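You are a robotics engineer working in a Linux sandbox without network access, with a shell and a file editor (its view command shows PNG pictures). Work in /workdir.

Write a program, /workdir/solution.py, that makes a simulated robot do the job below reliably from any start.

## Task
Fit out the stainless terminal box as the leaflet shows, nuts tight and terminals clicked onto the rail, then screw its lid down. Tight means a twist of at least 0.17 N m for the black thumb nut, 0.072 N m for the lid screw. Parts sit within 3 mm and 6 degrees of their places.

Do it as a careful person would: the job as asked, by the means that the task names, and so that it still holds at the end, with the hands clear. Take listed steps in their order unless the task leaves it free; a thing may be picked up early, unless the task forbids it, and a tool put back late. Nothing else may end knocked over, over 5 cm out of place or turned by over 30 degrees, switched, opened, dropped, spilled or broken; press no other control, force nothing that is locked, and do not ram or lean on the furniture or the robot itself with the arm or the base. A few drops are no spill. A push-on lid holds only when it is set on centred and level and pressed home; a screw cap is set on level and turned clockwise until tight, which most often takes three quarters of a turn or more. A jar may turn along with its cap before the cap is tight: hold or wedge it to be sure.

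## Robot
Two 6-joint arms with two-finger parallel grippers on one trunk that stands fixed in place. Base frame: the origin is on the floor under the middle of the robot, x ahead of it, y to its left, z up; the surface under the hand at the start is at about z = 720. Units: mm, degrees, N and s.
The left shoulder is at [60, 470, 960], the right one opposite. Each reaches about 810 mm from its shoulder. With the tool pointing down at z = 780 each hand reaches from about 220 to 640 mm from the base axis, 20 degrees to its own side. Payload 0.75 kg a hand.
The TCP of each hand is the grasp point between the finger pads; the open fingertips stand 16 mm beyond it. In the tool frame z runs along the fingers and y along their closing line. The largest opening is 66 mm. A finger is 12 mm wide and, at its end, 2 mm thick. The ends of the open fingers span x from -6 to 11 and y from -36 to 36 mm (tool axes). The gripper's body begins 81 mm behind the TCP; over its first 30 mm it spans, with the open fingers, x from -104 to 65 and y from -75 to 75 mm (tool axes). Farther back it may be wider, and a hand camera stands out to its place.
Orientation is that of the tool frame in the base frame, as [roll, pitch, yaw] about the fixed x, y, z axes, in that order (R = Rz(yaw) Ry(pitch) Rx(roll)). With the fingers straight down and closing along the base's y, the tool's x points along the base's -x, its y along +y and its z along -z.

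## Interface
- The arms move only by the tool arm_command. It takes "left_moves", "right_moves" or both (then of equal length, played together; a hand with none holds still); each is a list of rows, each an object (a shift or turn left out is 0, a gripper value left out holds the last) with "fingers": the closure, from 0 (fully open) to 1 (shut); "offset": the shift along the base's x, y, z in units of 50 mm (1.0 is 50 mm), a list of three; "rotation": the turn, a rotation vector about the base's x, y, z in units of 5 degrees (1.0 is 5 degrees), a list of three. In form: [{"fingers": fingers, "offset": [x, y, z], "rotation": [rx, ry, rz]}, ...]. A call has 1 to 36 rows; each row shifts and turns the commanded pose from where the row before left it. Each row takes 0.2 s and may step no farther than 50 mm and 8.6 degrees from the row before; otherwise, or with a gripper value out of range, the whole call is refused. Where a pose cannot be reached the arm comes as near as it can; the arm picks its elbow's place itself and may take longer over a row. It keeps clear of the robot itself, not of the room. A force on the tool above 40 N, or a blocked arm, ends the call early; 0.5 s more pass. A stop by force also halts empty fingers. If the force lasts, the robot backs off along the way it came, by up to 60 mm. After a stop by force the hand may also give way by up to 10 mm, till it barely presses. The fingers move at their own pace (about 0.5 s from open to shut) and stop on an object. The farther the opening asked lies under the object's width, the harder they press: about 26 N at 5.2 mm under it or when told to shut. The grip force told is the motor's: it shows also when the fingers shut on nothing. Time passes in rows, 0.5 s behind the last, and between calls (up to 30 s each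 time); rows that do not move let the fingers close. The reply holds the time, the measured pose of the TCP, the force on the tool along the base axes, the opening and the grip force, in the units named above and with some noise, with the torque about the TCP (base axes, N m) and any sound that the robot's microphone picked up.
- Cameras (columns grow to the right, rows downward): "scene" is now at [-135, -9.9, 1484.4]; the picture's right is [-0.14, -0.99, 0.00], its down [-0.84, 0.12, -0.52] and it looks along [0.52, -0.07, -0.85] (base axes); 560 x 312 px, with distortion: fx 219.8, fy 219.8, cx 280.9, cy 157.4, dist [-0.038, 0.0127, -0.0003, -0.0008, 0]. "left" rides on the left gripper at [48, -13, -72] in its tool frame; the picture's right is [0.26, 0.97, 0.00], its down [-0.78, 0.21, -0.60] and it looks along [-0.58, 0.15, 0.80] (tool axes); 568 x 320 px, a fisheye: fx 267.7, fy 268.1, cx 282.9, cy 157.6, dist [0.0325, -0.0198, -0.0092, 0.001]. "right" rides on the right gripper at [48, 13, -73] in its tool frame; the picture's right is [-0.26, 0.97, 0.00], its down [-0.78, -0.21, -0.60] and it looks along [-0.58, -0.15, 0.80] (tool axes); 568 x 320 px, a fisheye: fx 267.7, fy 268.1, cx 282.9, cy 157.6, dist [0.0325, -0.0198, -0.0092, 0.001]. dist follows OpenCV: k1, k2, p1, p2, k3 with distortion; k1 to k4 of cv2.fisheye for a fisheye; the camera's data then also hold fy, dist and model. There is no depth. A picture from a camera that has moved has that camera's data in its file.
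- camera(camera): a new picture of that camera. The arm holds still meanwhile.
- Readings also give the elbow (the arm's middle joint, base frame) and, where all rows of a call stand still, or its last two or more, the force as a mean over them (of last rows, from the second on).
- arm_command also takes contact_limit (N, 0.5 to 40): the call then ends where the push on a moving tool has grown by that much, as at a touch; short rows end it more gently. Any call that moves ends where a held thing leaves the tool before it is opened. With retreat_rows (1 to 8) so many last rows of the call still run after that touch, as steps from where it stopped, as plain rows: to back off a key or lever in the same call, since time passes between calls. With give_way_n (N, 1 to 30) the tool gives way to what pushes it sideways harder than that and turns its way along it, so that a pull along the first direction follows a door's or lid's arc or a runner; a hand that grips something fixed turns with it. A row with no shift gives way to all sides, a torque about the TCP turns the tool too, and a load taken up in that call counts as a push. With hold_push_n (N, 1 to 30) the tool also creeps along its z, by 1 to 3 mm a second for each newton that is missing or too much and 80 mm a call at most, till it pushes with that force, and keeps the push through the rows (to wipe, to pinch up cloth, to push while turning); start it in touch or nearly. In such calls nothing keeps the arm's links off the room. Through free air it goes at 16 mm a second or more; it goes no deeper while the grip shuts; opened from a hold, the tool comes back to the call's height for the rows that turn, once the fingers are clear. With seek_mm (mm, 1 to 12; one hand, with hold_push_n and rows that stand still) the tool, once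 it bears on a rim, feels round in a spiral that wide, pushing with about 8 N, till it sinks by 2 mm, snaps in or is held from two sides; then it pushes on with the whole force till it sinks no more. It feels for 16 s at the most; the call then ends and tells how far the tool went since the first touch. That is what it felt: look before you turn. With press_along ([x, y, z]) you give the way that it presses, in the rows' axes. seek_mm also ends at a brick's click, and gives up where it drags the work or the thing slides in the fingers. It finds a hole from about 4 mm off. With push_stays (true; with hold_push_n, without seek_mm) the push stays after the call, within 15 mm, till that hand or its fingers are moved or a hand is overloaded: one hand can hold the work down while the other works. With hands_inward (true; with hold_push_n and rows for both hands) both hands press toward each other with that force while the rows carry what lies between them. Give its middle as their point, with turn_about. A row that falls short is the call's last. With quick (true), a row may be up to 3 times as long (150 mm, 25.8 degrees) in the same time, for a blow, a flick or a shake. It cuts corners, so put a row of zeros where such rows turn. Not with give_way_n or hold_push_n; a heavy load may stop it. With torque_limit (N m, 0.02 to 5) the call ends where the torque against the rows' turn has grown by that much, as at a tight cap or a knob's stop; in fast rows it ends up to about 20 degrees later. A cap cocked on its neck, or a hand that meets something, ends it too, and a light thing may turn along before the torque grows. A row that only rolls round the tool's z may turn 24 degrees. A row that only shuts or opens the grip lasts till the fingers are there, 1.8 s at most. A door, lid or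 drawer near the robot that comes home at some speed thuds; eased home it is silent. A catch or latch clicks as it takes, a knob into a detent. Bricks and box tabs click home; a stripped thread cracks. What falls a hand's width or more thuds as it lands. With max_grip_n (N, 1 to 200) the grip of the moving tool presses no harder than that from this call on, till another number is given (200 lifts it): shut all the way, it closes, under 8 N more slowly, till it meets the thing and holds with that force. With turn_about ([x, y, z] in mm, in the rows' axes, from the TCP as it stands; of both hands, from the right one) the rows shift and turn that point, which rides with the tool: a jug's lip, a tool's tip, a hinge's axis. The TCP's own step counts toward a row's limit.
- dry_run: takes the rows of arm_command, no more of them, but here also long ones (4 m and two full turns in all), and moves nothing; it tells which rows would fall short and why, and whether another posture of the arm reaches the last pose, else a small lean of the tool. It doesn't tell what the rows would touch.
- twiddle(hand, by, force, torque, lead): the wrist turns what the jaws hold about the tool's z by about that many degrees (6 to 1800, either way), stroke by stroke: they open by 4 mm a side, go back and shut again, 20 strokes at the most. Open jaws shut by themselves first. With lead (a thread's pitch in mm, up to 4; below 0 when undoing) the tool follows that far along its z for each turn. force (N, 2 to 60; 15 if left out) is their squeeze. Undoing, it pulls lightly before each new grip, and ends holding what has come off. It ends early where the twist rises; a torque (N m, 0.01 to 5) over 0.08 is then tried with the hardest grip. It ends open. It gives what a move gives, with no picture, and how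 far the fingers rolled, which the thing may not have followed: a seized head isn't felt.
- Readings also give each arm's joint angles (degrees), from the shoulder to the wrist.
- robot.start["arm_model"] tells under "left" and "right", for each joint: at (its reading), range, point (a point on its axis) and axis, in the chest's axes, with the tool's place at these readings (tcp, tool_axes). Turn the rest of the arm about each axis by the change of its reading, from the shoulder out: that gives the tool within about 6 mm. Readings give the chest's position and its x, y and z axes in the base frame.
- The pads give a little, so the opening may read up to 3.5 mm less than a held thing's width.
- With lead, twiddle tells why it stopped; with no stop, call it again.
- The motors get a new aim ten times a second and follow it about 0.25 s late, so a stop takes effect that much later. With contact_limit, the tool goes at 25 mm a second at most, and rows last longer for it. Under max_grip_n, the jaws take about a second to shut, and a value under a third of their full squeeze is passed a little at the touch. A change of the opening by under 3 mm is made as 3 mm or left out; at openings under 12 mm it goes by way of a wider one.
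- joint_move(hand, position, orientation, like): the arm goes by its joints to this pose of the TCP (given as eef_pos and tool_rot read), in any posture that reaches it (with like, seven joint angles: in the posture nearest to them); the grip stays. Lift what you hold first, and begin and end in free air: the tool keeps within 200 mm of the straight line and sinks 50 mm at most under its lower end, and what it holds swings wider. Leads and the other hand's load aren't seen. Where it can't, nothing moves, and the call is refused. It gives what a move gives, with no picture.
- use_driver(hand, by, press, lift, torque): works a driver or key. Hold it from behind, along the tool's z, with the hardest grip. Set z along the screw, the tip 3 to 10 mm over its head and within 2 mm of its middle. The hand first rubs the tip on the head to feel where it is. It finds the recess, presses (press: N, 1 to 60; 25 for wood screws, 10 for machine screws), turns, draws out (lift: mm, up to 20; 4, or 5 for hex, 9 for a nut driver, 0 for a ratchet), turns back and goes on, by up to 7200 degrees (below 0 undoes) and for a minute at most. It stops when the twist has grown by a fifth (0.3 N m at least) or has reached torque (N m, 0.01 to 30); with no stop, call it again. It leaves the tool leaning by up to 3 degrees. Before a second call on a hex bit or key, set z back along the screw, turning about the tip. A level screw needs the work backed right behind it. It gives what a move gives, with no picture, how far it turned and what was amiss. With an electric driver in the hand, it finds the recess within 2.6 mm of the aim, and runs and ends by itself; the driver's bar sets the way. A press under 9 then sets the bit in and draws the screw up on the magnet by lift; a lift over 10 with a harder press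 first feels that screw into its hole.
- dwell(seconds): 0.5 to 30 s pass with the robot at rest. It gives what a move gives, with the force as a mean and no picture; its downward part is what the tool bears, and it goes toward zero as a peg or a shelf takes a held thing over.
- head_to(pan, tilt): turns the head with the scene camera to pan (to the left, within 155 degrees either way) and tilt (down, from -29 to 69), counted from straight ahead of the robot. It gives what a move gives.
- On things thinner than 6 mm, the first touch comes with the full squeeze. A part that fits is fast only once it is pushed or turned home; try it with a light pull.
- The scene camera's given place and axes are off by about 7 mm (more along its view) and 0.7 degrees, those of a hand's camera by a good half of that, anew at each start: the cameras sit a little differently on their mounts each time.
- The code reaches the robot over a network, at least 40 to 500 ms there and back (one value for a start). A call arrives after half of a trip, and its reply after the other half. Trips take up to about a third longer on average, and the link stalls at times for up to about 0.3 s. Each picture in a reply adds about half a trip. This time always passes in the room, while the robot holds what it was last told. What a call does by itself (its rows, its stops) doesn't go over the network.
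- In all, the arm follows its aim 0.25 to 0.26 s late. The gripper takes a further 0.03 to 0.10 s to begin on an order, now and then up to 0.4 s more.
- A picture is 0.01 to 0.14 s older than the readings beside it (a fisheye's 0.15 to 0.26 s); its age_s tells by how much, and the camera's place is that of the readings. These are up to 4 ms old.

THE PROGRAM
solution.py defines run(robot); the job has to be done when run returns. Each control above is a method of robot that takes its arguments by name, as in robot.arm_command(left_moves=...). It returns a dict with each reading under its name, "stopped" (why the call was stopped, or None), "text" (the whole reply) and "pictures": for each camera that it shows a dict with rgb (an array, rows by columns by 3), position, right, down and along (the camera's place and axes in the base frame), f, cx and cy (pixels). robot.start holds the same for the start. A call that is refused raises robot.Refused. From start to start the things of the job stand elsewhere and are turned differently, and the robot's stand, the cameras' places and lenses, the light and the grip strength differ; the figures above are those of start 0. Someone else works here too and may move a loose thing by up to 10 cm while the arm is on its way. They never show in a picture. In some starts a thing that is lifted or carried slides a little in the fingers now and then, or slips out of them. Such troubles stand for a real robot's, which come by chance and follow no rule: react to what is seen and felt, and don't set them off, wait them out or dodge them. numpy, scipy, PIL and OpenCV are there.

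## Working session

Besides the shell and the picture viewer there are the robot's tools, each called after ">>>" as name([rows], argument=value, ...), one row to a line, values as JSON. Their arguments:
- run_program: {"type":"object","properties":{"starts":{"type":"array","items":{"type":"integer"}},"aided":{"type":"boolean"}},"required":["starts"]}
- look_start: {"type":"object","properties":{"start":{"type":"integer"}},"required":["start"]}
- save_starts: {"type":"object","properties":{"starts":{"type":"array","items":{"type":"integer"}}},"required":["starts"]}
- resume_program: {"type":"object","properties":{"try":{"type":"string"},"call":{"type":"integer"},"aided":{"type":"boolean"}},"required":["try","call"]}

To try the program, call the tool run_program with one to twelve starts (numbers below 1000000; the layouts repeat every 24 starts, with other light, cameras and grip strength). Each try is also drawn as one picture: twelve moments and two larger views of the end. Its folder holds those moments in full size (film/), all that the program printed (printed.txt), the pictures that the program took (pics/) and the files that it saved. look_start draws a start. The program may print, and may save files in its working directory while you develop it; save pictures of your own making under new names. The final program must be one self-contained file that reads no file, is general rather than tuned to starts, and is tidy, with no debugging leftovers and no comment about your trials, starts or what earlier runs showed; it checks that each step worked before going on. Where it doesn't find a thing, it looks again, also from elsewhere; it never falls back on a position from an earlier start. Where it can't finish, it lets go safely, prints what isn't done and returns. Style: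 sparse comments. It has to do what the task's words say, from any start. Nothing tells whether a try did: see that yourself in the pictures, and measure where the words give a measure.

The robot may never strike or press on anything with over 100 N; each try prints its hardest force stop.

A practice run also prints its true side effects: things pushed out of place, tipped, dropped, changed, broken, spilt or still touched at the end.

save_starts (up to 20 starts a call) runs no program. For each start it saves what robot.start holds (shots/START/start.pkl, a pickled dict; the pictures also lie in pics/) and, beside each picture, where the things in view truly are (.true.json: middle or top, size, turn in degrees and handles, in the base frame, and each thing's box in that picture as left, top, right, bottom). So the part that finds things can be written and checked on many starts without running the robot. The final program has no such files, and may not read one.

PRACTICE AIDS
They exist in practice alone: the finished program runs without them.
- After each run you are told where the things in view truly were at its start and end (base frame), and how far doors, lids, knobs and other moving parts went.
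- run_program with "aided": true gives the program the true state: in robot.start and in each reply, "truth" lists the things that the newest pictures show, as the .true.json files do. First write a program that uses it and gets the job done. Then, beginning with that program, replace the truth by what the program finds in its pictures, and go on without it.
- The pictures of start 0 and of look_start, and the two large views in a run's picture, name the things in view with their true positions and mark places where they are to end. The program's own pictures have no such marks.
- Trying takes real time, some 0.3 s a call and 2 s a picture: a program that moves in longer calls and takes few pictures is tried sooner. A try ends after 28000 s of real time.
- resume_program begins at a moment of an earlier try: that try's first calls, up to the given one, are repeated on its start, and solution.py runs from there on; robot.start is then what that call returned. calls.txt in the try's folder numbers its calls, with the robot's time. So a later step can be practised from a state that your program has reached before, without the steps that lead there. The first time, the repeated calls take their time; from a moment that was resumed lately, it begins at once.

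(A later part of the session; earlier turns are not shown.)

```bash
cd /workdir && cat src/i_hand.py
```

```text
# ---------------------------------------------------------------- looking round, taking and setting down

class Handler(Bench):
    """Moves the hands over the bench."""

    def __init__(self, robot):
        super().__init__(robot)
        self.random = np.random.default_rng(0)
        self.lenses = {a: View(robot.start["pictures"][a.side], a.camera, [(finger_model(66.0), a.tool)]) for a in self.arms}
        self.open_area = {a: ~grow(view.blind, 9) & view.inside(view.grid, 16) for a, view in self.lenses.items()}

    def terrain(self, *but):
        return Terrain([t for t in self.known() if t not in but and all(t is not a.held for a in self.arms)], self.box)

    def go(self, arm, q, rest=2):
        """Takes an arm to a posture in free air, with the other one parked."""
        self.park(arm)
        arm.follow(route(self.terrain(), arm, q), rest, learn=True)
        if not arm.anchored:
            arm.anchor()

    def park(self, but=None):
        for arm in self.arms:
            if arm is not but and np.abs(arm.q - arm.home).max() > 8:
                arm.follow(route(self.terrain(), arm, arm.home), learn=True)

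    def begin(self):
        """Parks the arms and finds the box, first with the head, then with each hand."""
        for arm in self.arms:
            arm.follow(list(eased(arm.q, arm.q - (0, 9, 0, 0, 0, 0))) + list(eased(arm.q - (0, 9, 0, 0, 0, 0), arm.home)), 1)
            arm.anchor()
        for pan, tilt, widen in ((0, 52, 1), (-10, 58, 1.3), (10, 46, 1.6), (0, 60, 2)):
            self.robot.head_to(pan=pan, tilt=tilt)
            self.overview(self.robot.camera(camera="scene")["pictures"]["scene"], widen)
            if all(t.parent for t in self.fixtures):
                break
        else:
            raise Trouble("the box and its neighbours are not to be seen")
        for arm in self.arms[::-1]:
            self.calibrate(arm)

    def calibrate(self, arm):
        """Views the box from several sides, which tells how the arm's readings are off."""
        points, views, saved = apply(self.box.pose(), BOX.model.corners[:48:2]), [], None
        for _ in range(8):
            if arm.sightings >= 3:
                return
            _, q, _ = self.vantage([arm], points, 380 if arm.sightings else 430, [v.q for v in views], 0 if arm.sightings else 275, False)
            self.go(arm, q)
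            saved = saved or self.belief.save()
            views.append(self.snap(arm))
            fits = self.agreement(views, saved)
            if not all(fits):
                order = max((views[i:] + views[:i] for i in range(len(views))), key=lambda order: sum(self.agreement(order, saved)))
                fits = self.agreement(order, saved)
            arm.sightings = np.count_nonzero(fits)
            arm.moved(views[-1].q)
        if arm.sightings < 3:
            self.belief.restore(saved)
            arm.moved(views[-1].q)
            arm.sightings = 0
            raise Trouble(f"the {arm.side} camera does not make out the box")

    def agreement(self, views, saved):
        """How well the box fits in each view, taken in turn from a saved belief."""
        self.belief.restore(saved)
        fits = []
        for view in views:
            view.arm.moved(view.q)
            self.check_fingers(view)
            fits.append(track(view, self.box, BOX.model, self.screens(view, self.box), 0.47, budget=60000, keep=8) or 0)
        return fits

    def vantage(self, arms, points, reach, taken=(), height=0, occlusion=True):
        """An arm and posture from which the camera sees many of the points, and which ones."""
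        terrain, n, options = self.terrain(), 2500, []
        for arm in arms:
            R = downward(*self.random.uniform((-180, -14, -30), (180, 14, 50), (n, 3)).T)
            mark = arm.camera.local[:3, 3] + np.outer(self.random.uniform(0.6, 0.9, n) * reach, (-0.33, 0, 0.94))
            T = tools_at(points[self.random.integers(len(points), size=n)], R, mark)
            q = arm.solve(T)
            q = q[within_range(q) & (T[:, 2, 3] > TABLE + height)]
            q = q[strain(q) < 1.5]
            q = q[terrain.free(arm, q, 66, Terrain.WIDE)[0]][:400]
            eyes, lens = arm.poses(q) @ arm.camera.local, self.lenses[arm]
            Q = (points - eyes[:, None, :3, 3]) @ eyes[:, :3, :3]
            U = np.clip(lens.pixels(Q), 0, lens.size - 1).astype(int)
            far = np.linalg.norm(Q, axis=2)
            seen = self.open_area[arm][U[..., 1], U[..., 0]] & (far < reach) & (eyes[:, None, 2, 3] - points[:, 2] > 0.55 * far)
            worth = 1 / (1 + (np.abs(q - arm.q) * (2, 2, 2, 1, 1, 1)).max(1, initial=0) / 300)
            for old in taken:
                worth *= np.minimum(0.2 + np.abs(q - old).max(1, initial=0) / 70, 1)
            for i in np.argsort(-worth * seen.sum(1))[:10]:
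                for model, I in [(TRUNK, np.eye(4))] + [(t.model, inv(t.pose())) for t in self.fixtures] if occlusion else ():
                    seen[i] &= model.entry(apply(I, eyes[i, :3, 3]), (points - eyes[i, :3, 3]) @ I[:3, :3].T) > 0.99
                options.append((worth[i] * seen[i].sum(), arm, q[i], seen[i]))
        if not options:
            raise Trouble("no place to look from")
        return max(options, key=lambda o: o[0])[1:]

    def search(self, done, reach, near=None):
        """Looks over the bench, or round a place on it, until done() holds."""
        points = bench_top(self.box.pose(), 24, 8)
        points = points[(points[:, 0] > 180) & (self.terrain().above(points, 0) > -2)] + (0, 0, 3)
        weight = apply(inv(self.box.pose()), points)[:, 0] > -290
        points = points[weight if near is None else np.linalg.norm(points[:, :2] - near[:2], axis=1) < 140]
        for _ in range(30):
            if done() or len(points) < 3:
                break
            arm, q, seen = self.vantage(self.arms, points, reach)
            if seen.sum() < 3:
                break
            arm.opening = 66
            self.go(arm, q)
            self.look(arm, find=True)
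            points = points[~seen]
        return done()

    def peer(self, place, radius, done, first=()):
        """Looks at one place on the bench from a few sides, until done() holds."""
        points, taken = np.c_[circle(*place[:2], radius, 8), np.full(8, TABLE + 4)], []
        while len(taken) < 3 and not done():
            arm, q, seen = self.vantage(self.arms, points, 240 + 1.5 * radius + 30 * len(taken), taken)
            taken.append(q)
            if seen.any():
                arm.opening = 66
                self.go(arm, q)
                self.look(arm, first, find=True)
        self.hints = [h for h in self.hints if np.linalg.norm(h[1][:2] - place[:2]) > radius + 20]
        return done()

    def hover(self, terrain, arm, T, distance):
        """A posture short of a tool pose from which the way to it is straight and free."""
        for slant in (1, 0.5, 0):
            away = unit(EZ * (1 - slant) - slant * T[:3, 2])
            path = arm.solve(np.array([pose(away * d) @ T for d in np.linspace(8, distance, 6)]))
            if within_range(path, 4).all() and terrain.passable(arm, path, Terrain.TIGHT):
                return path[-1]
        return ladder(arm, arm.solve(T))[2]

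    def pick(self, thing, move):
        """Takes a part; False where it turns out to lie otherwise than was planned for."""
        arm, grasp, terrain = move.arm, move.grasp, self.terrain(thing)
        planned = thing.pose() @ move.twin @ grasp.approach
        arm.opening = grasp.opening
        q = self.hover(terrain, arm, planned, 50)
        arm.opening = 66 if terrain.free(arm, q[None], 66, Terrain.ROOMY)[0][0] else grasp.opening
        thing.failures += 1
        self.go(arm, q)
        self.look(arm, [thing], find=True)
        if thing.parent is None:
            return False
        thing.local = thing.local @ min(thing.kind.twins, key=lambda t: np.linalg.norm(gap(thing.pose() @ t @ grasp.approach, planned)))
        T = thing.pose() @ grasp.approach
        off = np.abs(gap(T, planned)).max()
        if off > 15 or off > 3 and not np.isfinite(self.terrain(thing).rate(arm, T, grasp.opening, roll=0.7)):
            return False
        arm.jaws(grasp.opening)
        way = arm.pose()[:3, 3] - T[:3, 3]
        arm.line(pose(way * 0.35) @ T, learn=True)
        arm.settle(pose(way * 0.35) @ T, 1.5, 2.5, 2, tries=3)
        if thing.kind is SCREW:
            self.straddle(arm, thing, grasp)
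        else:
            arm.line(T, 8)
            arm.settle(T, 1.3, 1.3, 2, learn=False)
        before = inv(grasp.tool) @ grasp.approach @ thing.within(arm.tool)
        arm.jaws(0)
        if not grasp.width - (5 if grasp.square else 25) < arm.width < grasp.width + 3 or arm.width < 1:
            arm.jaws(min(66, grasp.opening + 4))
            arm.line(pose(way) @ T)
            thing.forget()
            self.look(arm, find=True)
            raise Trouble(f"the fingers missed the {thing}")
        self.take(arm, thing, grasp, before)
        arm.line(shift(z=12) @ arm.pose())
        thing.failures -= 1
        return True

    def straddle(self, arm, screw, grasp):
        """Sets the fingertips on the table on both sides of a screw's head."""
        arm.line(shift(z=4) @ screw.pose() @ grasp.approach, 8)
        self.glance(arm, screw)
        T = screw.pose() @ grasp.approach
        arm.settle(shift(z=2) @ T, 0.7, 1.5, 2, learn=False)
        arm.follow([arm.toward(T, TIP, np.array([0.5, 0.5, 1, 2, 2, 2]))], 1, push=-(0.7 if grasp.square else 1.2) * EZ)
        self.glance(arm, screw)

    def glance(self, arm, thing):
        view = self.snap(arm)
        track(view, thing, thing.model, self.screens(view, thing), 0.4)

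    def take(self, arm, thing, grasp, before):
        """The fingers have centred and squared the part along their closing line."""
        thing.attach(arm.tool, spread(0.5, 10, 0.5, 10, 1.5, 10))
        thing.local = before
        if grasp.square:
            thing.pin(inv(grasp.tool), 1e3, 0.4, 1e3, 1.5, 1e3, 1.0)
        arm.held, arm.grasp, arm.load, arm.holding_width = thing, grasp, thing.kind.mass, arm.width
        thing.handled = True

    def gauge(self, arm):
        """Views a held screw against the bare mat, since it may have tilted in the fingers."""
        screw, terrain, n = arm.held, self.terrain(), 3000
        spots = bench_top(self.box.pose(), 15, 50)
        spots = spots[terrain.above(spots, 4) > -2]
        eye = arm.camera.local[:3, 3]
        mark = eye + np.outer(self.random.uniform(150, 240, n), unit(TIP - eye))
        q = arm.solve(tools_at(spots[self.random.integers(len(spots), size=n)], downward(*self.random.uniform((-180, -12, -5), (180, 12, 40), (n, 3)).T), mark))
        q = q[within_range(q)]
        q = q[terrain.free(arm, q, arm.width, Terrain.WIDE)[0]]
        if not len(q):
            raise Trouble(f"no place to view the {screw}")
        self.go(arm, q[(np.abs(q - arm.q).max(1) + 20 * strain(q)).argmin()])
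        screw.reset(arm.tool, inv(arm.grasp.tool), spread(0.3, 1.5))
        local, unexplained = held_screw(self.snap(arm), screw, self.random)
        if unexplained > 30:
            raise Trouble(f"the {screw} lies badly in the fingers")
        screw.local = local

    def recheck(self, arm, *others):
        """Finds how the held part lies in the fingers now, since it may have slid."""
        thing = arm.held
        if arm.width < arm.holding_width - 3 and arm.width < 0.5 * arm.grasp.width:
            raise Trouble(f"the {thing} has left the fingers")
        for slide, twist in (1.0, 2.5), (4, 10):
            thing.loosen(spread(slide, 0.1, slide, twist / 3, twist, twist / 6))
            if self.look(arm, [*others, thing]).get(thing, thing.kind is SCREW):
                return True
        return False

    def let_go(self, arm, parent, opening):
        thing = arm.held
        thing.attach(parent, spread(0, 0))
        arm.held, arm.load = None, 0.0
        arm.jaws(opening)

    def back_off(self, arm, thing, distance=50):
        arm.line(arm.poses(self.hover(self.terrain(thing), arm, arm.pose(), distance)), rest=1)

    def set_down(self, arm, place):
        """Leaves the held part on the table."""
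        thing, terrain = arm.held, self.terrain()

        def tool():
            for local in (thing.local, inv(arm.grasp.tool)):
                T = place @ inv(local)
                T[2, 3] += TABLE - apply(T @ thing.local, thing.model.corners)[:, 2].min()
                if np.isfinite(terrain.rate(arm, shift(z=1) @ T, arm.grasp.opening)):
                    break
            return T

        for _ in range(3):
            self.go(arm, arm.solve(shift(z=30) @ tool()))
            sure = self.recheck(arm) and thing.kind is not SCREW
            self.discover(self.view)
            terrain = self.terrain()
            if terrain.vacant(thing.kind, place[None], 0)[0]:
                break
            place = free_stage(terrain, arm, thing)
        else:
            raise Trouble(f"no room for the {thing}")
        T = tool()
        arm.line(shift(z=5) @ T)
        arm.settle(shift(z=5) @ T, 3, 3, 2, tries=2, learn=False)
        for _ in range(3):
            arm.line(shift(z=-2) @ T)
            if arm.pose()[2, 3] < T[2, 3] + 1:
                break
        self.let_go(arm, self.world, arm.grasp.opening)
        thing.loosen(spread(2, 2, 20, 30, 30, 4 if arm.grasp.square else 15))
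        thing.pin(thing.kind.nearest_rest(thing.local), 1e3, 1e3, 0.15, 0.2, 0.2, 1e3)
        self.back_off(arm, thing)
        if not sure:
            thing.forget()
        self.look(arm, [thing], find=True)

    def locate(self, choices, count=1):
        """Makes sure that the places of so many of these parts are known."""
        def found():
            return sum(t.parent is not None for t in choices) >= count

        radius = choices[0].model.radius
        for near, reach in [(t.last_seen, 330) for t in choices if t.parent is None and t.last_seen is not None][:2] + [(None, 380), (None, 280)]:
            if found() or any(self.peer(place, radius, found) for place in self.suspects(choices[0])[:3]) or self.search(found, reach, near):
                return
        if not any(self.peer(place, radius, found) for place in self.suspects(choices[0])):
            raise Trouble(f"no {choices[0]} is to be seen")

    def fetch(self, choices, ends, grasps=None):
        """Gets one of some like parts into a hand that can bring it to one of the endings, which ends(terrain) rates."""
        for _ in range(14):
            self.locate(choices)
            terrains = {t: self.terrain(t) for t in choices if t.parent is not None}
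            moves = {t: plan(terrain, self.arms, t, ends(terrain), grasps) for t, terrain in terrains.items()}
            thing = min(moves, key=lambda t: min(moves[t].cost, 500) - 50 * t.handled + 30 * t.failures)
            move = moves[thing]
            if not np.isfinite(move.cost):
                self.free_up(thing, ends, grasps)
            elif self.pick(thing, move):
                if move.final:
                    return move
                self.set_down(move.arm, move.place)
        raise Trouble(f"no good grasp on the {thing}")

    def free_up(self, thing, ends, grasps):
        """Moves a part that cannot be taken to its goal as it lies, or one that is in its way."""
        terrain = self.terrain(thing)
        thing.failures += 1
        if self.make_room(thing, ends, grasps):
            return
        if np.isfinite(graspable(terrain, self.arms, thing.kind, thing.pose())):
            raise Trouble(f"the {thing} cannot be brought to its place")
        move = plan_skew(terrain, self.arms, thing, self.random) if thing.kind.mass < 0.05 else None
        if move and np.isfinite(move.cost):
            if self.pick(thing, move):
                self.set_down(move.arm, move.place)
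        elif thing.kind in (NUT, SCREW):
            self.sweep(thing, terrain)
        else:
            self.drag(thing)
        thing.failures = 0

    def make_room(self, thing, ends, grasps):
        others = [t for t in self.parts if t.parent is self.world and t is not thing and t.kind is not SCREW]
        for other in sorted(others, key=lambda t: np.linalg.norm(t.middle() - thing.middle()))[:5]:
            terrain = self.terrain(thing, other)
            move = plan(terrain, self.arms, thing, ends(terrain), grasps)
            if np.isfinite(move.cost) and self.put_aside(other, [thing.pose()] + [move.place] * (not move.final), thing.model.radius):
                return True
        return False

    def put_aside(self, thing, poses, radius):
        """Carries a part away from some places, if it can."""
        terrain = self.terrain(thing)
        stages = terrain.stages(thing.kind, 30, 40)
        for T in poses:
            stages = stages[np.linalg.norm(stages[:, :3, 3] - T[:3, 3], axis=1) > (radius + thing.model.radius) / 2 + 70]
        move = plan(terrain, self.arms, thing, endings(terrain, self.arms, thing.kind, stages)) if len(stages) else None
        if move is None or not np.isfinite(move.cost):
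            return False
        if self.pick(thing, move):
            self.set_down(move.arm, stages[move.place] if move.final else move.place)
        return True

    def sweep(self, thing, later):
        """Pushes a small part out of a tight place with another part, or clears the way for that."""
        middle, kinds = thing.middle(), {t.kind for t in self.parts if t.kind in BROOMS and not t.fitted}
        loose = [t for t in self.parts if t.parent is self.world and t is not thing and t.kind is not SCREW]

        def best(*but):
            plans = [(plan_sweeps(self.terrain(thing, *but, *[t for t in (self.plate, self.rail) if t.kind is k]), later, self.arms, thing, k), k) for k in kinds]
            return min((p for p in plans if p[0]), key=lambda p: p[0][0][2].min() + 3 * (p[1] is not PLATE), default=([], None))

        sweeps, kind = best()
        if not sweeps:
            sweeps, _ = best(*loose)
            line = middle + np.outer(np.linspace(0, 1.3, 8), sweeps[0][1] if sweeps else 0 * EZ)
            apart = {t: t.model.depth(apply(inv(t.pose()), line)).min() for t in loose}
            if not any(self.put_aside(t, [pose(p) for p in line], 120) for t in sorted(loose, key=apart.get) if apart[t] < 120):
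                raise Trouble(f"the {thing} is out of reach")
            return
        brooms = [t for t in self.parts if t.kind is kind and not t.fitted]
        move = self.fetch([t for t in brooms if t.parent] or brooms, lambda _: np.array([s[2] for s in sweeps]), BROOMS[kind][0])
        arm, (start, way, _) = move.arm, sweeps[move.place]
        self.go(arm, arm.solve(pose(35 * (EZ + unit(way))) @ start @ inv(arm.held.local)))
        self.recheck(arm, thing)
        if thing.parent and np.linalg.norm(thing.middle() - middle) < 10:
            T = pose(thing.middle() - middle) @ start @ inv(arm.held.local)
            T[2, 3] += TABLE - 0.5 - apply(T @ arm.held.local, arm.held.model.corners)[:, 2].min()
            arm.line(shift(z=32) @ T)
            self.slide(arm, T, way, 1.0)
            thing.local = pose(way) @ thing.local
            thing.forget()
            self.lift_clear(arm)
            self.recheck(arm)
        self.set_down(arm, free_stage(self.terrain(), arm, arm.held))

    def slide(self, arm, T, way, press):
        """Comes down to a tool pose and goes along the table from there, pressing down."""
        arm.line(shift(z=4) @ T, learn=True)
        arm.settle(shift(z=4) @ T, 2, 2, 3, tries=2, learn=False)
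        path = arm.solve(np.array([pose(way * f) @ T for f in np.r_[0, 0, 0, np.linspace(0, 1, 14 + int(np.linalg.norm(way) / 20))]]))
        arm.follow(path, 2, push=press * (np.outer(np.arange(len(path)) > 3, unit(way) / 2) - EZ))
        arm.follow([arm.q], 1)

    def drag(self, thing):
        terrain, middle = self.terrain(thing), thing.middle()
        cost, arm, T, way = plan_drag(terrain, self.arms, thing, self.random)
        if not np.isfinite(cost):
            raise Trouble(f"the {thing} is out of reach")
        arm.jaws(0)
        self.go(arm, self.hover(terrain, arm, T, 35))
        self.look(arm, [thing])
        if thing.parent is None or np.linalg.norm(thing.middle() - middle) > 12:
            return
        self.slide(arm, pose(thing.middle() - middle) @ T, way, 4.0)
        thing.local = pose(way) @ thing.local
        self.back_off(arm, thing)
        thing.forget()

    def lift_clear(self, arm):
        arm.follow(climb(ladder(arm, arm.q)[:3]), 1)
        arm.anchor()

    def recover(self):
        """After trouble: brings the hands into free air and empties them."""
        for arm in self.arms:
            thing = arm.held
            if thing is None and arm.width < 60 and arm.opening < 3:
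                arm.jaws(min(66, arm.width + 8))
            if not self.terrain().passable(arm, [arm.q], Terrain.WIDE) or not arm.anchored:
                self.lift_clear(arm)
            if thing is None:
                continue
            arm.jaws(0)
            if arm.width < max(0.5 * arm.grasp.width, arm.holding_width - 8):
                thing.forget()
                arm.held, arm.load = None, 0.0
                arm.jaws(66)
            else:
                self.set_down(arm, free_stage(self.terrain(), arm, thing))
```

```bash
cd /workdir && cat src/g_scene.py src/h_plan.py | cut -c1-260
```

```text
# ---------------------------------------------------------------- the bench and all that is on it

class Bench:
    """What is known of the work: keeps the things' poses up with the pictures."""

    def __init__(self, robot):
        self.robot, self.belief = robot, Belief()
        self.world = Frame(self.belief)
        self.arms = [Arm(robot, self.belief, self.world, side) for side in ("right", "left")]

        def make(kind, colour, count=1):
            return [Thing(self.belief, kind, colour) for _ in range(count)]

        (self.box,), (self.leaflet,) = make(BOX, "steel"), make(LEAFLET, "pale")
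        (self.plate,), (self.rail,), (self.lid,) = make(PLATE, "orange"), make(RAIL, "steel"), make(LID, "steel")
        (self.strip,), (self.stand,) = make(STRIP, "pale"), make(STAND, "pale")
        self.terminals = [Thing(self.belief, TERMINAL, colour) for colour in ROW]
        self.nuts, self.entries, self.screws = make(NUT, "black", 2), make(ENTRY, "black", 2), make(SCREW, "steel", 7)
        self.fixtures = [self.box, self.leaflet, self.stand, self.strip]
        self.parts = [self.plate, self.lid, self.rail] + self.terminals + self.entries + self.nuts + self.screws
        self.things = self.fixtures + self.parts
        self.hints = []

    def known(self):
        return [t for t in self.things if t.parent is not None]

    def screens(self, view, thing):
        return view.screens + [(t.model, t) for t in self.known() if t is not thing and view.faces(t)]

    def snap(self, arm):
        view = View(arm.picture(), arm.camera, [(finger_model(round(arm.width, 1)), arm.tool)])
        view.q, view.arm = arm.q, arm
        return view

    def look(self, arm, first=(), find=False):
        """Takes a picture with a hand's camera; tells for each thing in sight whether it was where expected."""
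        return self.study(self.snap(arm), first, find)

    def check_fingers(self, view):
        fingers, tool = view.screens[0]
        if view.arm.held is None and view.arm.width > 25:
            track(view, tool, fingers, [], 0.6)

    def study(self, view, first, find):
        self.view = view
        self.check_fingers(view)
        things = [t for t in self.known() if t is not self.leaflet and view.faces(t) and view.distance(t.middle()) < 420 + t.model.radius
                  and not (t.kind is NUT and t.fitted or t.kind is SCREW and t.parent is not self.world)]
        seen = {}
        for thing in sorted(things, key=lambda t: (first.index(t) if t in first else len(first), view.distance(t.middle()) / t.model.radius))[:None if find else 8]:
            seen[thing] = self.follow(view, thing, thing in first and find)
        if find or any(t.parent is None for t in seen):
            self.discover(view)
        return seen

    def follow(self, view, thing, closely):
        """Tracks a thing; a loose one that does not look as it should is forgotten."""
        screens = self.screens(view, thing)
        if thing in (self.strip, self.stand):
            thing.loosen(spread(0.7, 0.7, 0.2, 0, 0, 0.3))
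        if thing.parent is not self.world or thing in self.fixtures:
            return track(view, thing, thing.model, screens, 0.36 if thing.colour in ("steel", "black") else 0.55)
        for slack, least in ((0.1, 0.55), (5, 0.45))[closely:]:
            doubt = spread(slack, slack, 0, 0, 0, min(12, 40 * slack / thing.model.radius))
            thing.loosen(doubt)
            quality = track(view, thing, thing.model, screens, least, keep=5)
            if quality:
                break
            thing.loosen(-doubt)
        clarity = thing.kind.clarity
        if (quality or 0) < 0.8 * clarity:
            likeness = self.likeness(view, thing)
            if closely and quality is False or likeness is not None and likeness + (quality or 0.45 * clarity) < 1.33 * clarity:
                thing.forget()
                return False
        if quality:
            self.inspect(view, thing)
        return quality

    def hidden(self, view, but=None):
        masks = [view.silhouette(t.model, t.pose()) for t in self.known() if t is not but and view.faces(t)]
        return view.blind | grow(sum(masks, np.zeros(view.blind.shape)) > 0, 2)

    def likeness(self, view, thing):
        """How well the thing's colour fills its silhouette and no more; None where much of it is hidden."""
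        shape, shown = view.silhouette(thing.model, thing.pose()) > 0.5, ~self.hidden(view, thing)
        if (shape & shown).sum() < max(25, 0.6 * shape.sum()) or not view.inside(view.project(thing.middle())):
            return None
        evidence, rim = view.evidence(thing.colour) * shown, grow(shape, int(2 + np.sqrt(shape.sum()) / 9)) & ~shape
        return evidence[shape].sum() / ((shape & shown).sum() + evidence[rim].sum()) + 0.15 * (thing.colour == "steel")

    def shade(self, view, model, T):
        shape = ~grow(view.silhouette(model, T) < 0.5, 1) & ~view.blind
        return np.percentile(view.tones[0][..., 2][shape], 65) if shape.any() else 0.0

    def inspect(self, view, thing):
        """Gathers what the outline does not tell: grey or white, and which end is which."""
        if thing.colour in ("grey", "white"):
            thing.shades.append(self.shade(view, thing.model, thing.pose()))
        if thing.kind.spot:
            point, channel = thing.kind.spot
            U = view.project(apply(thing.pose(), [point, apply(spin(z=180), point)]))
            if view.inside(U).all() and not view.blind[tuple(U.round().astype(int).T[::-1])].any():
                here, there = (cv2.getRectSubPix(view.tones[0][..., channel].copy(), (3, 3), tuple(u)).min() for u in U)
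                thing.votes += (there - here) * 300 / view.distance(thing.middle())
                if thing.votes < 0:
                    thing.local, thing.votes = thing.local @ spin(z=180), -thing.votes

    def off_bench(self, view):
        """The pixels outside the mat's outline, and those that show the robot's trunk."""
        mat = np.zeros(view.blind.shape, np.uint8)
        if view.tones[1].any():
            cv2.fillConvexPoly(mat, cv2.convexHull(cv2.findNonZero(view.tones[1].astype(np.uint8))), 1)
        rays = view.rays(view.grid[::4, ::4])
        trunk = np.isfinite(TRUNK.entry(view.eye.pose()[:3, 3], rays.reshape(-1, 3))).reshape(rays.shape[:2])
        return (mat == 0) | (cv2.resize(trunk.astype(np.uint8), tuple(view.size)) > 0)

    def discover(self, view, among=None, reach=520):
        """Looks for the things whose place is unknown."""
        beyond = self.off_bench(view)
        hidden = beyond | self.hidden(view)
        for colours in (["orange"], ["green"], ["blue"], ["red"], ["steel", "black", "grey", "white"]):
            evidence = {c: view.evidence(c) for c in colours}
            for _ in range(2):
                before, strange = hidden, []
                for centre, blob in blobs(evidence[colours[0]], hidden, 14):
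                    missing = [t for t in among or self.parts if t.parent is None and t.colour in colours]
                    place = view.on_level(centre, TABLE + 5)
                    if missing and view.distance(place) < reach and (blob & ~hidden).sum() > 0.6 * blob.sum():
                        if self.name_blob(view, missing, evidence, hidden, centre, blob):
                            hidden = beyond | self.hidden(view)
                        elif (grow(blob, 1) & hidden).sum() < 0.3 * blob.sum():
                            strange.append((colours, place, blob.sum() * (view.distance(place) / view.f[0]) ** 2))
                if hidden is before:
                    break
            self.hints += strange

    def suspects(self, thing):
        """Places where something like this thing showed without being made out, the likeliest first."""
        area = np.prod(np.sort(np.ptp(thing.model.corners, axis=0))[1:])
        places = np.array([p for colours, p, size in self.hints if thing.colour in colours and 0.12 * area < size < 2.5 * area]).reshape(-1, 3)
        for other in self.known():
            places = places[other.model.depth(apply(inv(other.pose()), places)) > 14]
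        places, found = places[on_bench(self.box.pose(), places, -10)], []
        while len(places) and len(found) < 5:
            near = np.linalg.norm(places - places[:, None], axis=2) < 15 + thing.model.radius
            found.append(places[near[near.sum(1).argmax()]].mean(0))
            places = places[~near[near.sum(1).argmax()]]
        return found

    def name_blob(self, view, missing, evidence, hidden, centre, blob):
        light = np.percentile(view.tones[0][..., 2][blob], 60)
        scale = view.f[0] / view.distance(view.on_level(centre, TABLE))
        best = (0.0, None, None)
        for kind, colour in {t.kind: t.colour for t in missing}.items():
            size = blob.sum() / (kind.model.radius * scale) ** 2
            if size < 0.12 or size > 7 or (light > -0.05 if colour == "black" else light < -0.55 and colour in ("grey", "white")):
                continue
            if kind is SCREW and (grow(blob, 1) & hidden).sum() > 0.08 * blob.sum():
                continue
            seeds = [centre]
            if size > 2.6 and kind.model.radius < 40 or not blob[tuple(centre.round().astype(int)[::-1])]:
                seeds.append(np.array(cv2.minMaxLoc(cv2.distanceTransform(blob.astype(np.uint8), cv2.DIST_L2, 3))[3], float))
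            for seed in seeds:
                score, T = recognise(view, kind, evidence[colour], hidden, seed, blob.sum())
                best = max(best, (score + 0.25 * (1 - kind.clarity), T, kind), key=lambda b: b[0])
        score, T, kind = best
        if score < 0.72:
            return False
        white = kind is TERMINAL and self.shade(view, kind.model, T) > 0.5
        place = apply(T, kind.model.middle)
        self.settle(view, min((t for t in missing if t.kind is kind), key=lambda t: (
            (t.colour == "white") != white, 130 if t.last_seen is None else np.linalg.norm(t.last_seen - place))), T)
        return True

    def settle(self, view, thing, T):
        """Enters a thing that rests on the table about at T."""
        thing.reset(view.eye, inv(view.eye.pose()) @ T, spread(0, 0))
        thing.attach(self.world, spread(4, 4, 20, 5, 5, 5))
        thing.pin(thing.local, 1e3, 1e3, 0.15, 0.2, 0.2, 1e3)
        thing.shades = []
        if track(view, thing, thing.model, self.screens(view, thing), 0.4, search=thing.model.radius > 40):
            self.inspect(view, thing)

    def overview(self, picture, widen=1.0):
        """Finds the large things in a picture from the head: the box, its neighbours, then the loose ones."""
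        view = View(picture, Frame(self.belief, self.world, camera_pose(picture), spread(5, 0.6)))
        blank = View({**picture, "rgb": cv2.morphologyEx(view.rgb, cv2.MORPH_CLOSE, np.ones((13, 13), np.uint8))}, view.eye)
        areas = [(self.box, (480, 0), -90, (55, 60, 3)), (self.leaflet, (220, 0), 0, (28, 45, 6)),
                 (self.strip, (80, -265), -90, (10, 10, 2)), (self.stand, (0, -385), 0, (10, 10, 2))]
        for thing, place, yaw, size in areas:
            if thing.parent is None and (thing is self.box or self.box.parent):
                x, y = np.add(place, 0 if thing is self.box else self.box.pose()[:2, 3])
                a, b, c = np.multiply(size, widen)
                thing.reset(self.world, shift(x, y, TABLE) @ spin(z=yaw), spread(a, b, 0.1, 0.05, 0.05, c))
                if not track(blank if thing is self.leaflet else view, thing, thing.model, self.screens(view, thing), 0.35, budget=40000):
                    thing.forget()
                elif thing in (self.strip, self.stand):
                    thing.loosen(spread(6, 6, 0, 0, 0, 2))
        self.discover(view, self.parts[:3], 2000)
        return view


# ---------------------------------------------------------------- room for the hand

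def lattice(x0, x1, y0, y1, z0, z1, step=22):
    """Points on the surface of a block."""
    lines = [np.linspace(a, b, int(np.ceil((b - a) / step)) + 1) for a, b in ((x0, x1), (y0, y1), (z0, z1))]
    P = np.stack(np.meshgrid(*lines), -1).reshape(-1, 3)
    return P[((P == (x0, y0, z0)) | (P == (x1, y1, z1))).any(1)]


def hand_points():
    """Points of the shut hand, how each moves as it opens, and its class: tip, finger or body."""
    (blade, _), (root, _) = finger_solids()
    rings = [(1 - f) * blade[:4] + f * blade[4:8] for f in (0, 0.1, 0.2, 0.32, 0.45, 0.6, 0.8, 1)]
    rings = [np.r_[r, (r[[0, 2]] + r[[1, 3]]) / 2] for r in rings]
    finger = np.concatenate(rings + [root[4:], (root[:4] + root[[4, 10, 11, 5]]) / 2])
    grade = (np.arange(len(finger)) >= 30).astype(int)
    body = np.concatenate([lattice(-28, 16, -75, 75, -98, -76), lattice(38, 66, -28, 28, -92, -62, 30),
                           lattice(-113, -65, -21, 21, -140, -95, 24), lattice(-62, 30, -30, 30, -190, -100, 46)])
    return (np.r_[finger, finger * (1, -1, 1), body], np.repeat([0.5, -0.5, 0], [len(finger), len(finger), len(body)]),
            np.r_[grade, grade, np.full(len(body), 2)])


def bench_top(box, step, margin):
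    """A grid of points on the bench, to which the box is bolted."""
    x, y = np.meshgrid(np.arange(BENCH[0] + margin, BENCH[1] - margin, step), np.arange(BENCH[2] + margin, BENCH[3] - margin, step))
    return apply(box, np.c_[x.ravel(), y.ravel(), 0 * x.ravel()])


def on_bench(box, P, margin):
    x, y, _ = np.moveaxis(apply(inv(box), P), -1, 0)
    return (x > BENCH[0] + margin) & (x < BENCH[1] - margin) & (y > BENCH[2] + margin) & (y < BENCH[3] - margin)


class Terrain:
    """Heights of all that stands on the bench, widened by several margins."""

    CORNER, SIZE, RADII = np.array([-60, -850]), np.array([1000, 1600]), (2, 5, 10, 18, 30, 55)
    POINTS, SLIDE, CLASS = hand_points()
    # for tips, fingers and body: which widening, and how far above it
    TIGHT, ROOMY, WIDE = ((0, 1, 2), (-1, 1, 5)), ((1, 2, 3), (-1, 4, 14)), ((3, 3, 4), (18, 18, 22))

    def __init__(self, things, box):
        self.box = box.pose()
        shapes = [(apply(t.pose(), s.points), t.kind.margin) for t in things for s in t.model.solids]
        self.maps = np.zeros((len(self.RADII), *self.SIZE), np.uint8)
        for P, margin in sorted(shapes + [(s.points, 0) for s in TRUNK.solids], key=lambda s: s[0][:, 2].max()):
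            outline = cv2.convexHull((P[:, :2] - self.CORNER)[:, ::-1].round().astype(np.int32))
            top = int(np.clip(P[:, 2].max() - TABLE + 0.5, 0, 255))
            for heights, radius in zip(self.maps, self.RADII):
                cv2.fillConvexPoly(heights, outline, top)
                cv2.polylines(heights, [outline], True, top, 2 * (radius + margin))

    def above(self, P, level):
        cell = np.clip((P[..., :2] - self.CORNER + 0.5).astype(np.int32), 0, self.SIZE - 1)
        return P[..., 2] - TABLE - self.maps[level, cell[..., 0], cell[..., 1]]

    def clears(self, P):
        """Which points touch nothing; low ones may be a little way under the trunk."""
< truncated lines 264-314 >
...h and clear of all else."""
        P = np.r_[kind.model.corners, kind.model.P[::3]] @ np.swapaxes(poses[:, :3, :3], 1, 2) + poses[:, None, :3, 3]
        return ((self.above(P * (1, 1, 0), level) == -TABLE) & on_bench(self.box, P, -15)).all(1)

    def stages(self, kind, *spacing):
        """Poses in which the part could wait on the table."""
        poses = np.array([shift(x, y, TABLE) @ spin(z=yaw) @ rest for x, y in self.spots(kind, *spacing)
                          for rest in kind.rests[:2 if kind is TERMINAL else 1]
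                          for yaw in range(0, 360, 15 if kind.mass > 0.05 else 30)]).reshape(-1, 4, 4)
        return poses[self.vacant(kind, poses, 2)]


def strain(q):
    """Grows as a posture nears the joints' limits, a straight elbow or a straight wrist."""
    low, high = JOINT_LOW + (10, 10, 16, 25, 14, 25), JOINT_HIGH - (10, 8, 10, 25, 8, 25)
    return (np.maximum(low - q, 0) + np.maximum(q - high, 0)) @ (0.1, 0.2, 0.13, 0.08, 0.12, 0.08)


def downward(yaw, roll, lean):
    """Orientations of the tool, reckoned from straight down."""
    return Rotation.from_euler("ZXY", np.c_[yaw, roll, lean], degrees=True).as_matrix() @ turn((0, 180, 0))


def tools_at(places, R, point=TIP):
    """Tool poses with these orientations that put a point of the tool at these places."""
    T = np.tile(np.eye(4), (len(R), 1, 1))
    T[:, :3, :3], T[:, :3, 3] = R, places - (R @ np.asarray(point)[..., None])[..., 0]
    return T


def eased(a, b, pace=1.0):
    """Joint path from a to b, one posture for each row."""
    T = forward(np.linspace(a, b, 5))
    length = sum(np.linalg.norm(gap(v, u).reshape(2, 3), axis=1) for u, v in zip(T, T[1:]))
    n = int((length / (40, 7)).max() / pace) + 2
    speed = np.minimum(np.minimum(np.arange(n), np.arange(n)[::-1]) * 0.6 + 0.4, 1)
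    return a + np.outer(np.cumsum(speed) / speed.sum(), b - a)


def ladder(arm, q, drift=0 * EZ):
    """Postures that lift the hand from q, as straight as the arm's reach lets it."""
    rungs, T = [q], arm.poses(q)
    for height in (20, 45, 75, 110, 150, 200, 260):
        U = pose(height * EZ + min(height, 150) * drift) @ T
        wrist = U[:3, 3] - HAND * U[:3, 2] - arm.base.pose()[:3, 3]
        U[:2, 3] -= unit(wrist[:2]) * max(0, np.hypot(*wrist[:2]) - np.sqrt(max(601 ** 2 - wrist[2] ** 2, 0)))
        r = arm.solve(U)
        rungs.append(r if within_range(r, 4) and np.abs(r - rungs[-1]).max() < 35 else rungs[-1] - (0, 5, 0, 0, 0, 0))
    return rungs + [np.r_[q[0], arm.home[1:5], q[5]]]


def exits(terrain, arm, q, drift, margins):
    """The ways up from a posture that end with so much room."""
    rungs, ways = ladder(arm, q, drift), []
    for i, rung in enumerate(rungs):
        if i > (1 if drift.any() else 2) and not terrain.passable(arm, np.linspace(rungs[i - 1], rung, 6)[1:], Terrain.TIGHT):
            break
        if terrain.passable(arm, [rung], margins):
            ways.append(rungs[:i + 1])
    return ways


def route(terrain, arm, goal):
    """A joint path that rises, crosses over everything with room to spare and comes down."""
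    slants = [turn((0, 0, a)) @ EX * slope for slope in (0.35, 0.9) for a in range(0, 360, 45)]
    for drifts, margins in product(([0 * EZ], [0 * EZ] + slants), (Terrain.WIDE, Terrain.ROOMY)):
        ends = [[way for drift in drifts for way in exits(terrain, arm, q, drift, margins)] for q in (arm.q, goal)]
        pairs = sorted(product(*ends), key=lambda pair: sum((len(way) - 1) ** 1.5 for way in pair))
        for up, down in pairs[::len(pairs) // 200 + 1]:
            if terrain.passable(arm, np.r_[[up[-1]], eased(up[-1], down[-1], 0.3)], margins):
                return climb(up) + list(eased(up[-1], down[-1], 0.7 if arm.load > 0.1 else 1)) + climb(down[::-1])
    raise Trouble("no free way for the arm")


def climb(rungs):
    return [q for a, b in zip(rungs, rungs[1:]) for q in np.linspace(a, b, 3)[1:]]


# ---------------------------------------------------------------- which hand takes a part, how, and where to

REGRASP = 5.0


class Move:
    """One carry: the arm, its grasp, the twin under which the part is taken, and where it goes."""

    def __init__(self, cost, arm, grasp, twin, place, final):
        self.cost, self.arm, self.grasp, self.twin, self.place, self.final = cost, arm, grasp, twin, place, final


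def rating(terrain, arms, poses, grasps, lean_cost=0.7, spare=11):
    """Cost of holding a part in each pose (rows) with each arm and grasp (columns)."""
    tools, opening = np.array([g.tool for g in grasps]), np.array([min(g.opening, g.width + spare) for g in grasps])
    extra = np.array([g.cost / 2 for g in grasps])
    return np.concatenate([terrain.rate(a, poses[:, None] @ tools, opening, lean_cost) + extra for a in arms], 1).astype(np.float32)


def endings(terrain, arms, kind, goals, spare=11):
    """Cost of fitting a part in each goal pose, with each arm and grasp."""
    ends = rating(terrain, arms, np.array(goals), kind.grasps, 2.5, spare)
    ends[:, np.tile([not g.final for g in kind.grasps], len(arms))] = np.inf
    return ends


def plan(terrain, arms, thing, ends, grasps=None):
    """The first of the cheapest series of carries that brings a part to one of the endings."""
    kind, grasps, here = thing.kind, grasps or thing.kind.grasps, thing.pose()
    starts = rating(terrain, arms, here @ np.array(kind.twins), grasps)
    starts += min(thing.failures, 3) * np.random.default_rng(thing.failures).uniform(0, 2, starts.shape[1])
    total, stages = starts.min(0) + ends, None
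    for enough, spacing in ((REGRASP, (9, 65)), (np.inf, (40, 25))):
        if total.min() < enough or not np.isfinite(starts.min()):
            break
        stages = terrain.stages(kind, *spacing)
        held = rating(terrain, arms, stages, grasps)
        left = (held + ends.min(0)).min(1, initial=np.inf) + REGRASP
        for _ in range(2):
            left = np.minimum(left, (held + (held + left[:, None]).min(0, initial=np.inf)).min(1, initial=np.inf) + REGRASP)
        left += np.linalg.norm(stages[:, :2, 3] - here[:2, 3], axis=1) / 400
        total = np.r_[starts.min(0) + ends, starts.min(0) + held + left[:, None]]
    place, column = np.unravel_index(total.argmin(), total.shape)
    final = place < len(ends)
    return Move(total[place, column], arms[column // len(grasps)], grasps[column % len(grasps)], kind.twins[starts[:, column].argmin()],
                place if final else stages[place - len(ends)], final)


def graspable(terrain, arms, kind, T):
    return rating(terrain, arms, T @ np.array(kind.twins), kind.grasps).min()


def body_pinches(thing, random, n):
    """Pinches round a part's middle: the tool with and without its roll, the part's pose once held, widths, openings, costs."""
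    here, middle = thing.pose(), thing.middle()
    corners = apply(here, thing.model.corners) - middle
    height = np.ptp(corners[:, 2])
    yaw, roll, lean, aside, level = (random.uniform(-1, 1, (n, 5)) * (180, 30 * (height > 20), 55, 0.3, 0.15)).T
    line = downward(yaw, 0 * roll, lean)[:, :, 1]
    width = 2 * np.abs(line @ corners.T).max(1)
    axes = here[:3, 2:3] if thing.kind is SCREW else np.hstack([(here @ t)[:3, :3] for t in thing.kind.twins])
    skew = np.degrees(np.arccos(np.minimum(np.abs(line @ axes).max(1), 1)))
    tips = middle + np.outer(level * height, EZ) + np.cross(line, EZ) * thing.model.radius * aside[:, None]
    cost = np.where(width < 60, skew / 5 + np.abs(roll) / 8 + 8 * np.abs(aside) + 5 * level, np.inf)
    if thing.kind is SCREW:
        cost = np.where((skew < 14) & (np.abs(aside) < 0.15), cost + 6, np.inf)
    return [tools_at(tips, downward(yaw, r, lean)) for r in (roll, 0 * roll)], np.tile(here, (n, 1, 1)), width, np.minimum(width + 11, 65), cost


def head_pinches(screw, random, n):
    """The same for a lying screw, whose head is pinched right on the table and turns square as the fingers shut."""
    here = screw.pose()
    head = np.r_[apply(here, 2 * EZ)[:2], TABLE + 0.3]
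    skew, roll, lean = (random.uniform(-1, 1, (n, 3)) * (50, 30, 56)).T
    yaw = heading(here[:3, 2]) + skew + 180 * random.integers(2, size=n)
    opening = 6 + 2 * np.maximum(4.5, 7 * np.tan(np.radians(np.abs(skew))) + 2 / np.cos(np.radians(skew)))
    tools = []
    for R in (downward(yaw, roll, lean), downward(yaw, 0 * roll, lean)):
        corner = TIP - 5 * np.outer(np.clip(3 * R[:, 2, 0], -1, 1), EX)
        tools.append(tools_at(head + np.outer((opening / 2 + 1) * np.abs(R[:, 2, 1]) + 1.7 * (np.abs(lean) < 20) * np.abs(R[:, 2, 0]), EZ), R, corner))
    return tools, tools_at(head, rotations(2, skew), head) @ here, np.full(n, 8), opening, np.abs(skew) / 10 + np.abs(roll) / 4


def plan_skew(terrain, arms, thing, random, n=12000):
    """A pinch from any side, good enough to carry a small part into the open."""
    here, middle = thing.pose(), thing.middle()
    stages = np.array([shift(*p) @ spin(z=a) @ shift(*-middle[:2]) @ here for p in terrain.spots(thing.kind) for a in range(0, 360, 30)])
    best = Move(np.inf, *[None] * 5)
    pinches = [way(thing, random, n) for way in (body_pinches, head_pinches)[:1 + (thing.kind is SCREW)]]
    for arm, ((approaches, tools), held, width, opening, cost) in product(arms if len(stages) else (), pinches):
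        start = cost + terrain.rate(arm, approaches, opening, roll=0.6)
        k = np.argsort(start)[:40]
        grasps = [Grasp(inv(held[i]) @ tools[i], width[i], 0, False, inv(here) @ approaches[i], opening[i]) for i in k]
        total = start[k] + rating(terrain, [arm], stages, grasps) + np.arange(len(stages))[:, None] // 12 / 3
        place, column = np.unravel_index(total.argmin(), total.shape)
        best = min(best, Move(total.min(), arm, grasps[column], np.eye(4), stages[place], False), key=lambda m: m.cost)
    return best


def plan_sweeps(terrain, later, arms, thing, broom):
    """Stances and ways in which a held part pushes a small one to where it is later easy to take, and their cost with each grasp."""
    here, middle, grasps, sweeps = thing.pose(), thing.middle() * (1, 1, 0), BROOMS[broom][0], []
    stances, extra = map(np.array, zip(*BROOMS[broom][1]))
    for angle, length in product(range(0, 360, 10), (50, 85, 125, 170, 220)):
        way = turn((0, 0, angle)) @ EX * length
        path = np.array([pose(way * f) for f in np.linspace(0, 1, 4 * (length // 24) + 1)])
        if not terrain.vacant(thing.kind, path[1:] @ here, 0).all():
            continue
        ends = [pose(middle + way * (1 - 12 / length)) @ spin(z=a) @ pose(-middle) @ here for a in ((0, 90, 180, 270) if thing.kind is SCREW else (0,))]
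        worth = np.mean([min(25, graspable(later, arms, thing.kind, T)) for T in ends])
        if worth > 22:
            continue
        starts = pose(middle + TABLE * EZ) @ spin(z=angle) @ shift(x=((apply(here, thing.model.corners) - middle) @ unit(way)).min()) @ stances
        P = np.r_[broom.model.corners, broom.model.P[::5]] @ np.swapaxes(starts[:, :3, :3], 1, 2) + starts[:, None, :3, 3]
        k, cost = np.flatnonzero(np.all([terrain.clears(P + T[:3, 3]).all(1) for T in path], 0)), 0
        for T in path[::len(path) // 4]:
            cost = np.maximum(cost, rating(terrain, arms, T @ starts[k], grasps, spare=0))
            k, cost = k[np.isfinite(cost).any(1)], cost[np.isfinite(cost).any(1)]
        sweeps += [(starts[i], way, c + extra[i] + worth / 2 + length / 50) for i, c in zip(k, cost)]
    return sorted(sweeps, key=lambda s: s[2].min())[:60]


def plan_drag(terrain, arms, thing, random, n=100000):
    """Cost, arm, tool pose and way with which the shut fingers, pressing on a part, slide it to a better place."""
    here, middle, kind = thing.pose(), thing.middle(), thing.kind
    ways = np.array([turn((0, 0, a)) @ EX * length for length in (35, 70, 110) for a in range(0, 360, 15)])
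    ways = ways[[terrain.vacant(kind, np.array([pose(way * f) @ here for f in np.linspace(0.2, 1, 9)]), 0).all() for way in ways]]
    value = [min(20, graspable(terrain, arms, kind, pose(way) @ here)) + np.linalg.norm(way) / 60
             + min(np.linalg.norm(middle + way - a.shoulder) for a in arms) / 30
             - terrain.above((middle + way) * (1, 1, 0), 5) / 15 for way in ways]
    spot = middle + random.uniform(-1, 1, (n, 3)) * (1, 1, 0) * 0.6 * thing.model.radius
    sky = apply(inv(here), middle + 1e5 * EZ)
    tops = [1e5 * (1 - np.minimum(thing.model.entry(sky, apply(inv(here), spot + d) - sky), 2)) for d in 5 * np.r_[np.eye(2, 3), -np.eye(2, 3)]]
    flat = (np.ptp(tops, axis=0) < 1) & (tops[0] > -1e3)
    spot = (spot + np.outer(tops[0], EZ))[flat]
    if not len(spot):
        return np.inf, None, None, None
    R = downward(*(random.uniform(-1, 1, (len(spot), 3)) * (180, 40, 55)).T)
    tools = tools_at(spot, R, TIP - 5 * np.outer(np.sign(R[:, 2, 0]), EX))
    best = (np.inf, None, None, None)
    for arm in arms:
        start = terrain.rate(arm, tools, 0, roll=1) + 4 * np.linalg.norm((spot - middle)[:, :2], axis=1) / thing.model.radius
        k = np.argsort(start)[:150]
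        for i in np.argsort(value)[:20]:
            total = value[i] + start[k] + np.max([terrain.rate(arm, pose(ways[i] * f) @ tools[k], 0, roll=1) for f in (0.25, 0.5, 0.75, 1)], 0) / 2
            best = min(best, (total.min(), arm, tools[k[total.argmin()]], ways[i]), key=lambda b: b[0])
    return best


def free_stage(terrain, arm, thing):
    """The handiest place on the table for the part that the arm holds."""
    stages = terrain.stages(thing.kind)
    if not arm.grasp.square:
        stages = np.array([shift(*p, TABLE) @ spin(z=yaw) @ thing.kind.resting(thing.kind.nearest_rest(thing.pose())[:3, :3])
                           for p in terrain.spots(thing.kind) for yaw in range(0, 360, 30)]).reshape(-1, 4, 4)
    stages = (stages[:, None] @ np.array(thing.kind.twins)).reshape(-1, 4, 4)
    cost = rating(terrain, [arm], stages, [arm.grasp])[:, 0] + np.linalg.norm(stages[:, :2, 3] - thing.middle()[:2], axis=1) / 400
    if not np.isfinite(cost).any():
        raise Trouble(f"no room for the {thing}")
    return stages[cost.argmin()]


def best_stroke(terrain, arms, T, grasps, opening):
    """Cost, arm, grasp and the first and last yaw of the best clockwise stroke about the upright axis of T."""
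    frames, options = np.array([T @ spin(z=-3 * i) for i in range(120)]), []
    for arm in arms:
        for grasp in grasps:
            tools = frames @ grasp.tool
            cost, q = terrain.rate(arm, tools, opening), arm.solve(tools)
            cost[~(np.abs(q - np.roll(q, 1, 0)).max(1) < 11)] = np.inf
            for n in (60, 48, 40, 32, 24, 20, 16, 12, 10, 8, 6, 5, 4):
                mean = np.lib.stride_tricks.sliding_window_view(np.r_[cost, cost[:n]], n + 1).mean(1) / 2 + 50 / n + grasp.cost
                options.append((mean.min(), arm, grasp, -3 * mean.argmin(), -3 * (mean.argmin() + n)))
    return min(options, key=lambda o: o[0])
```

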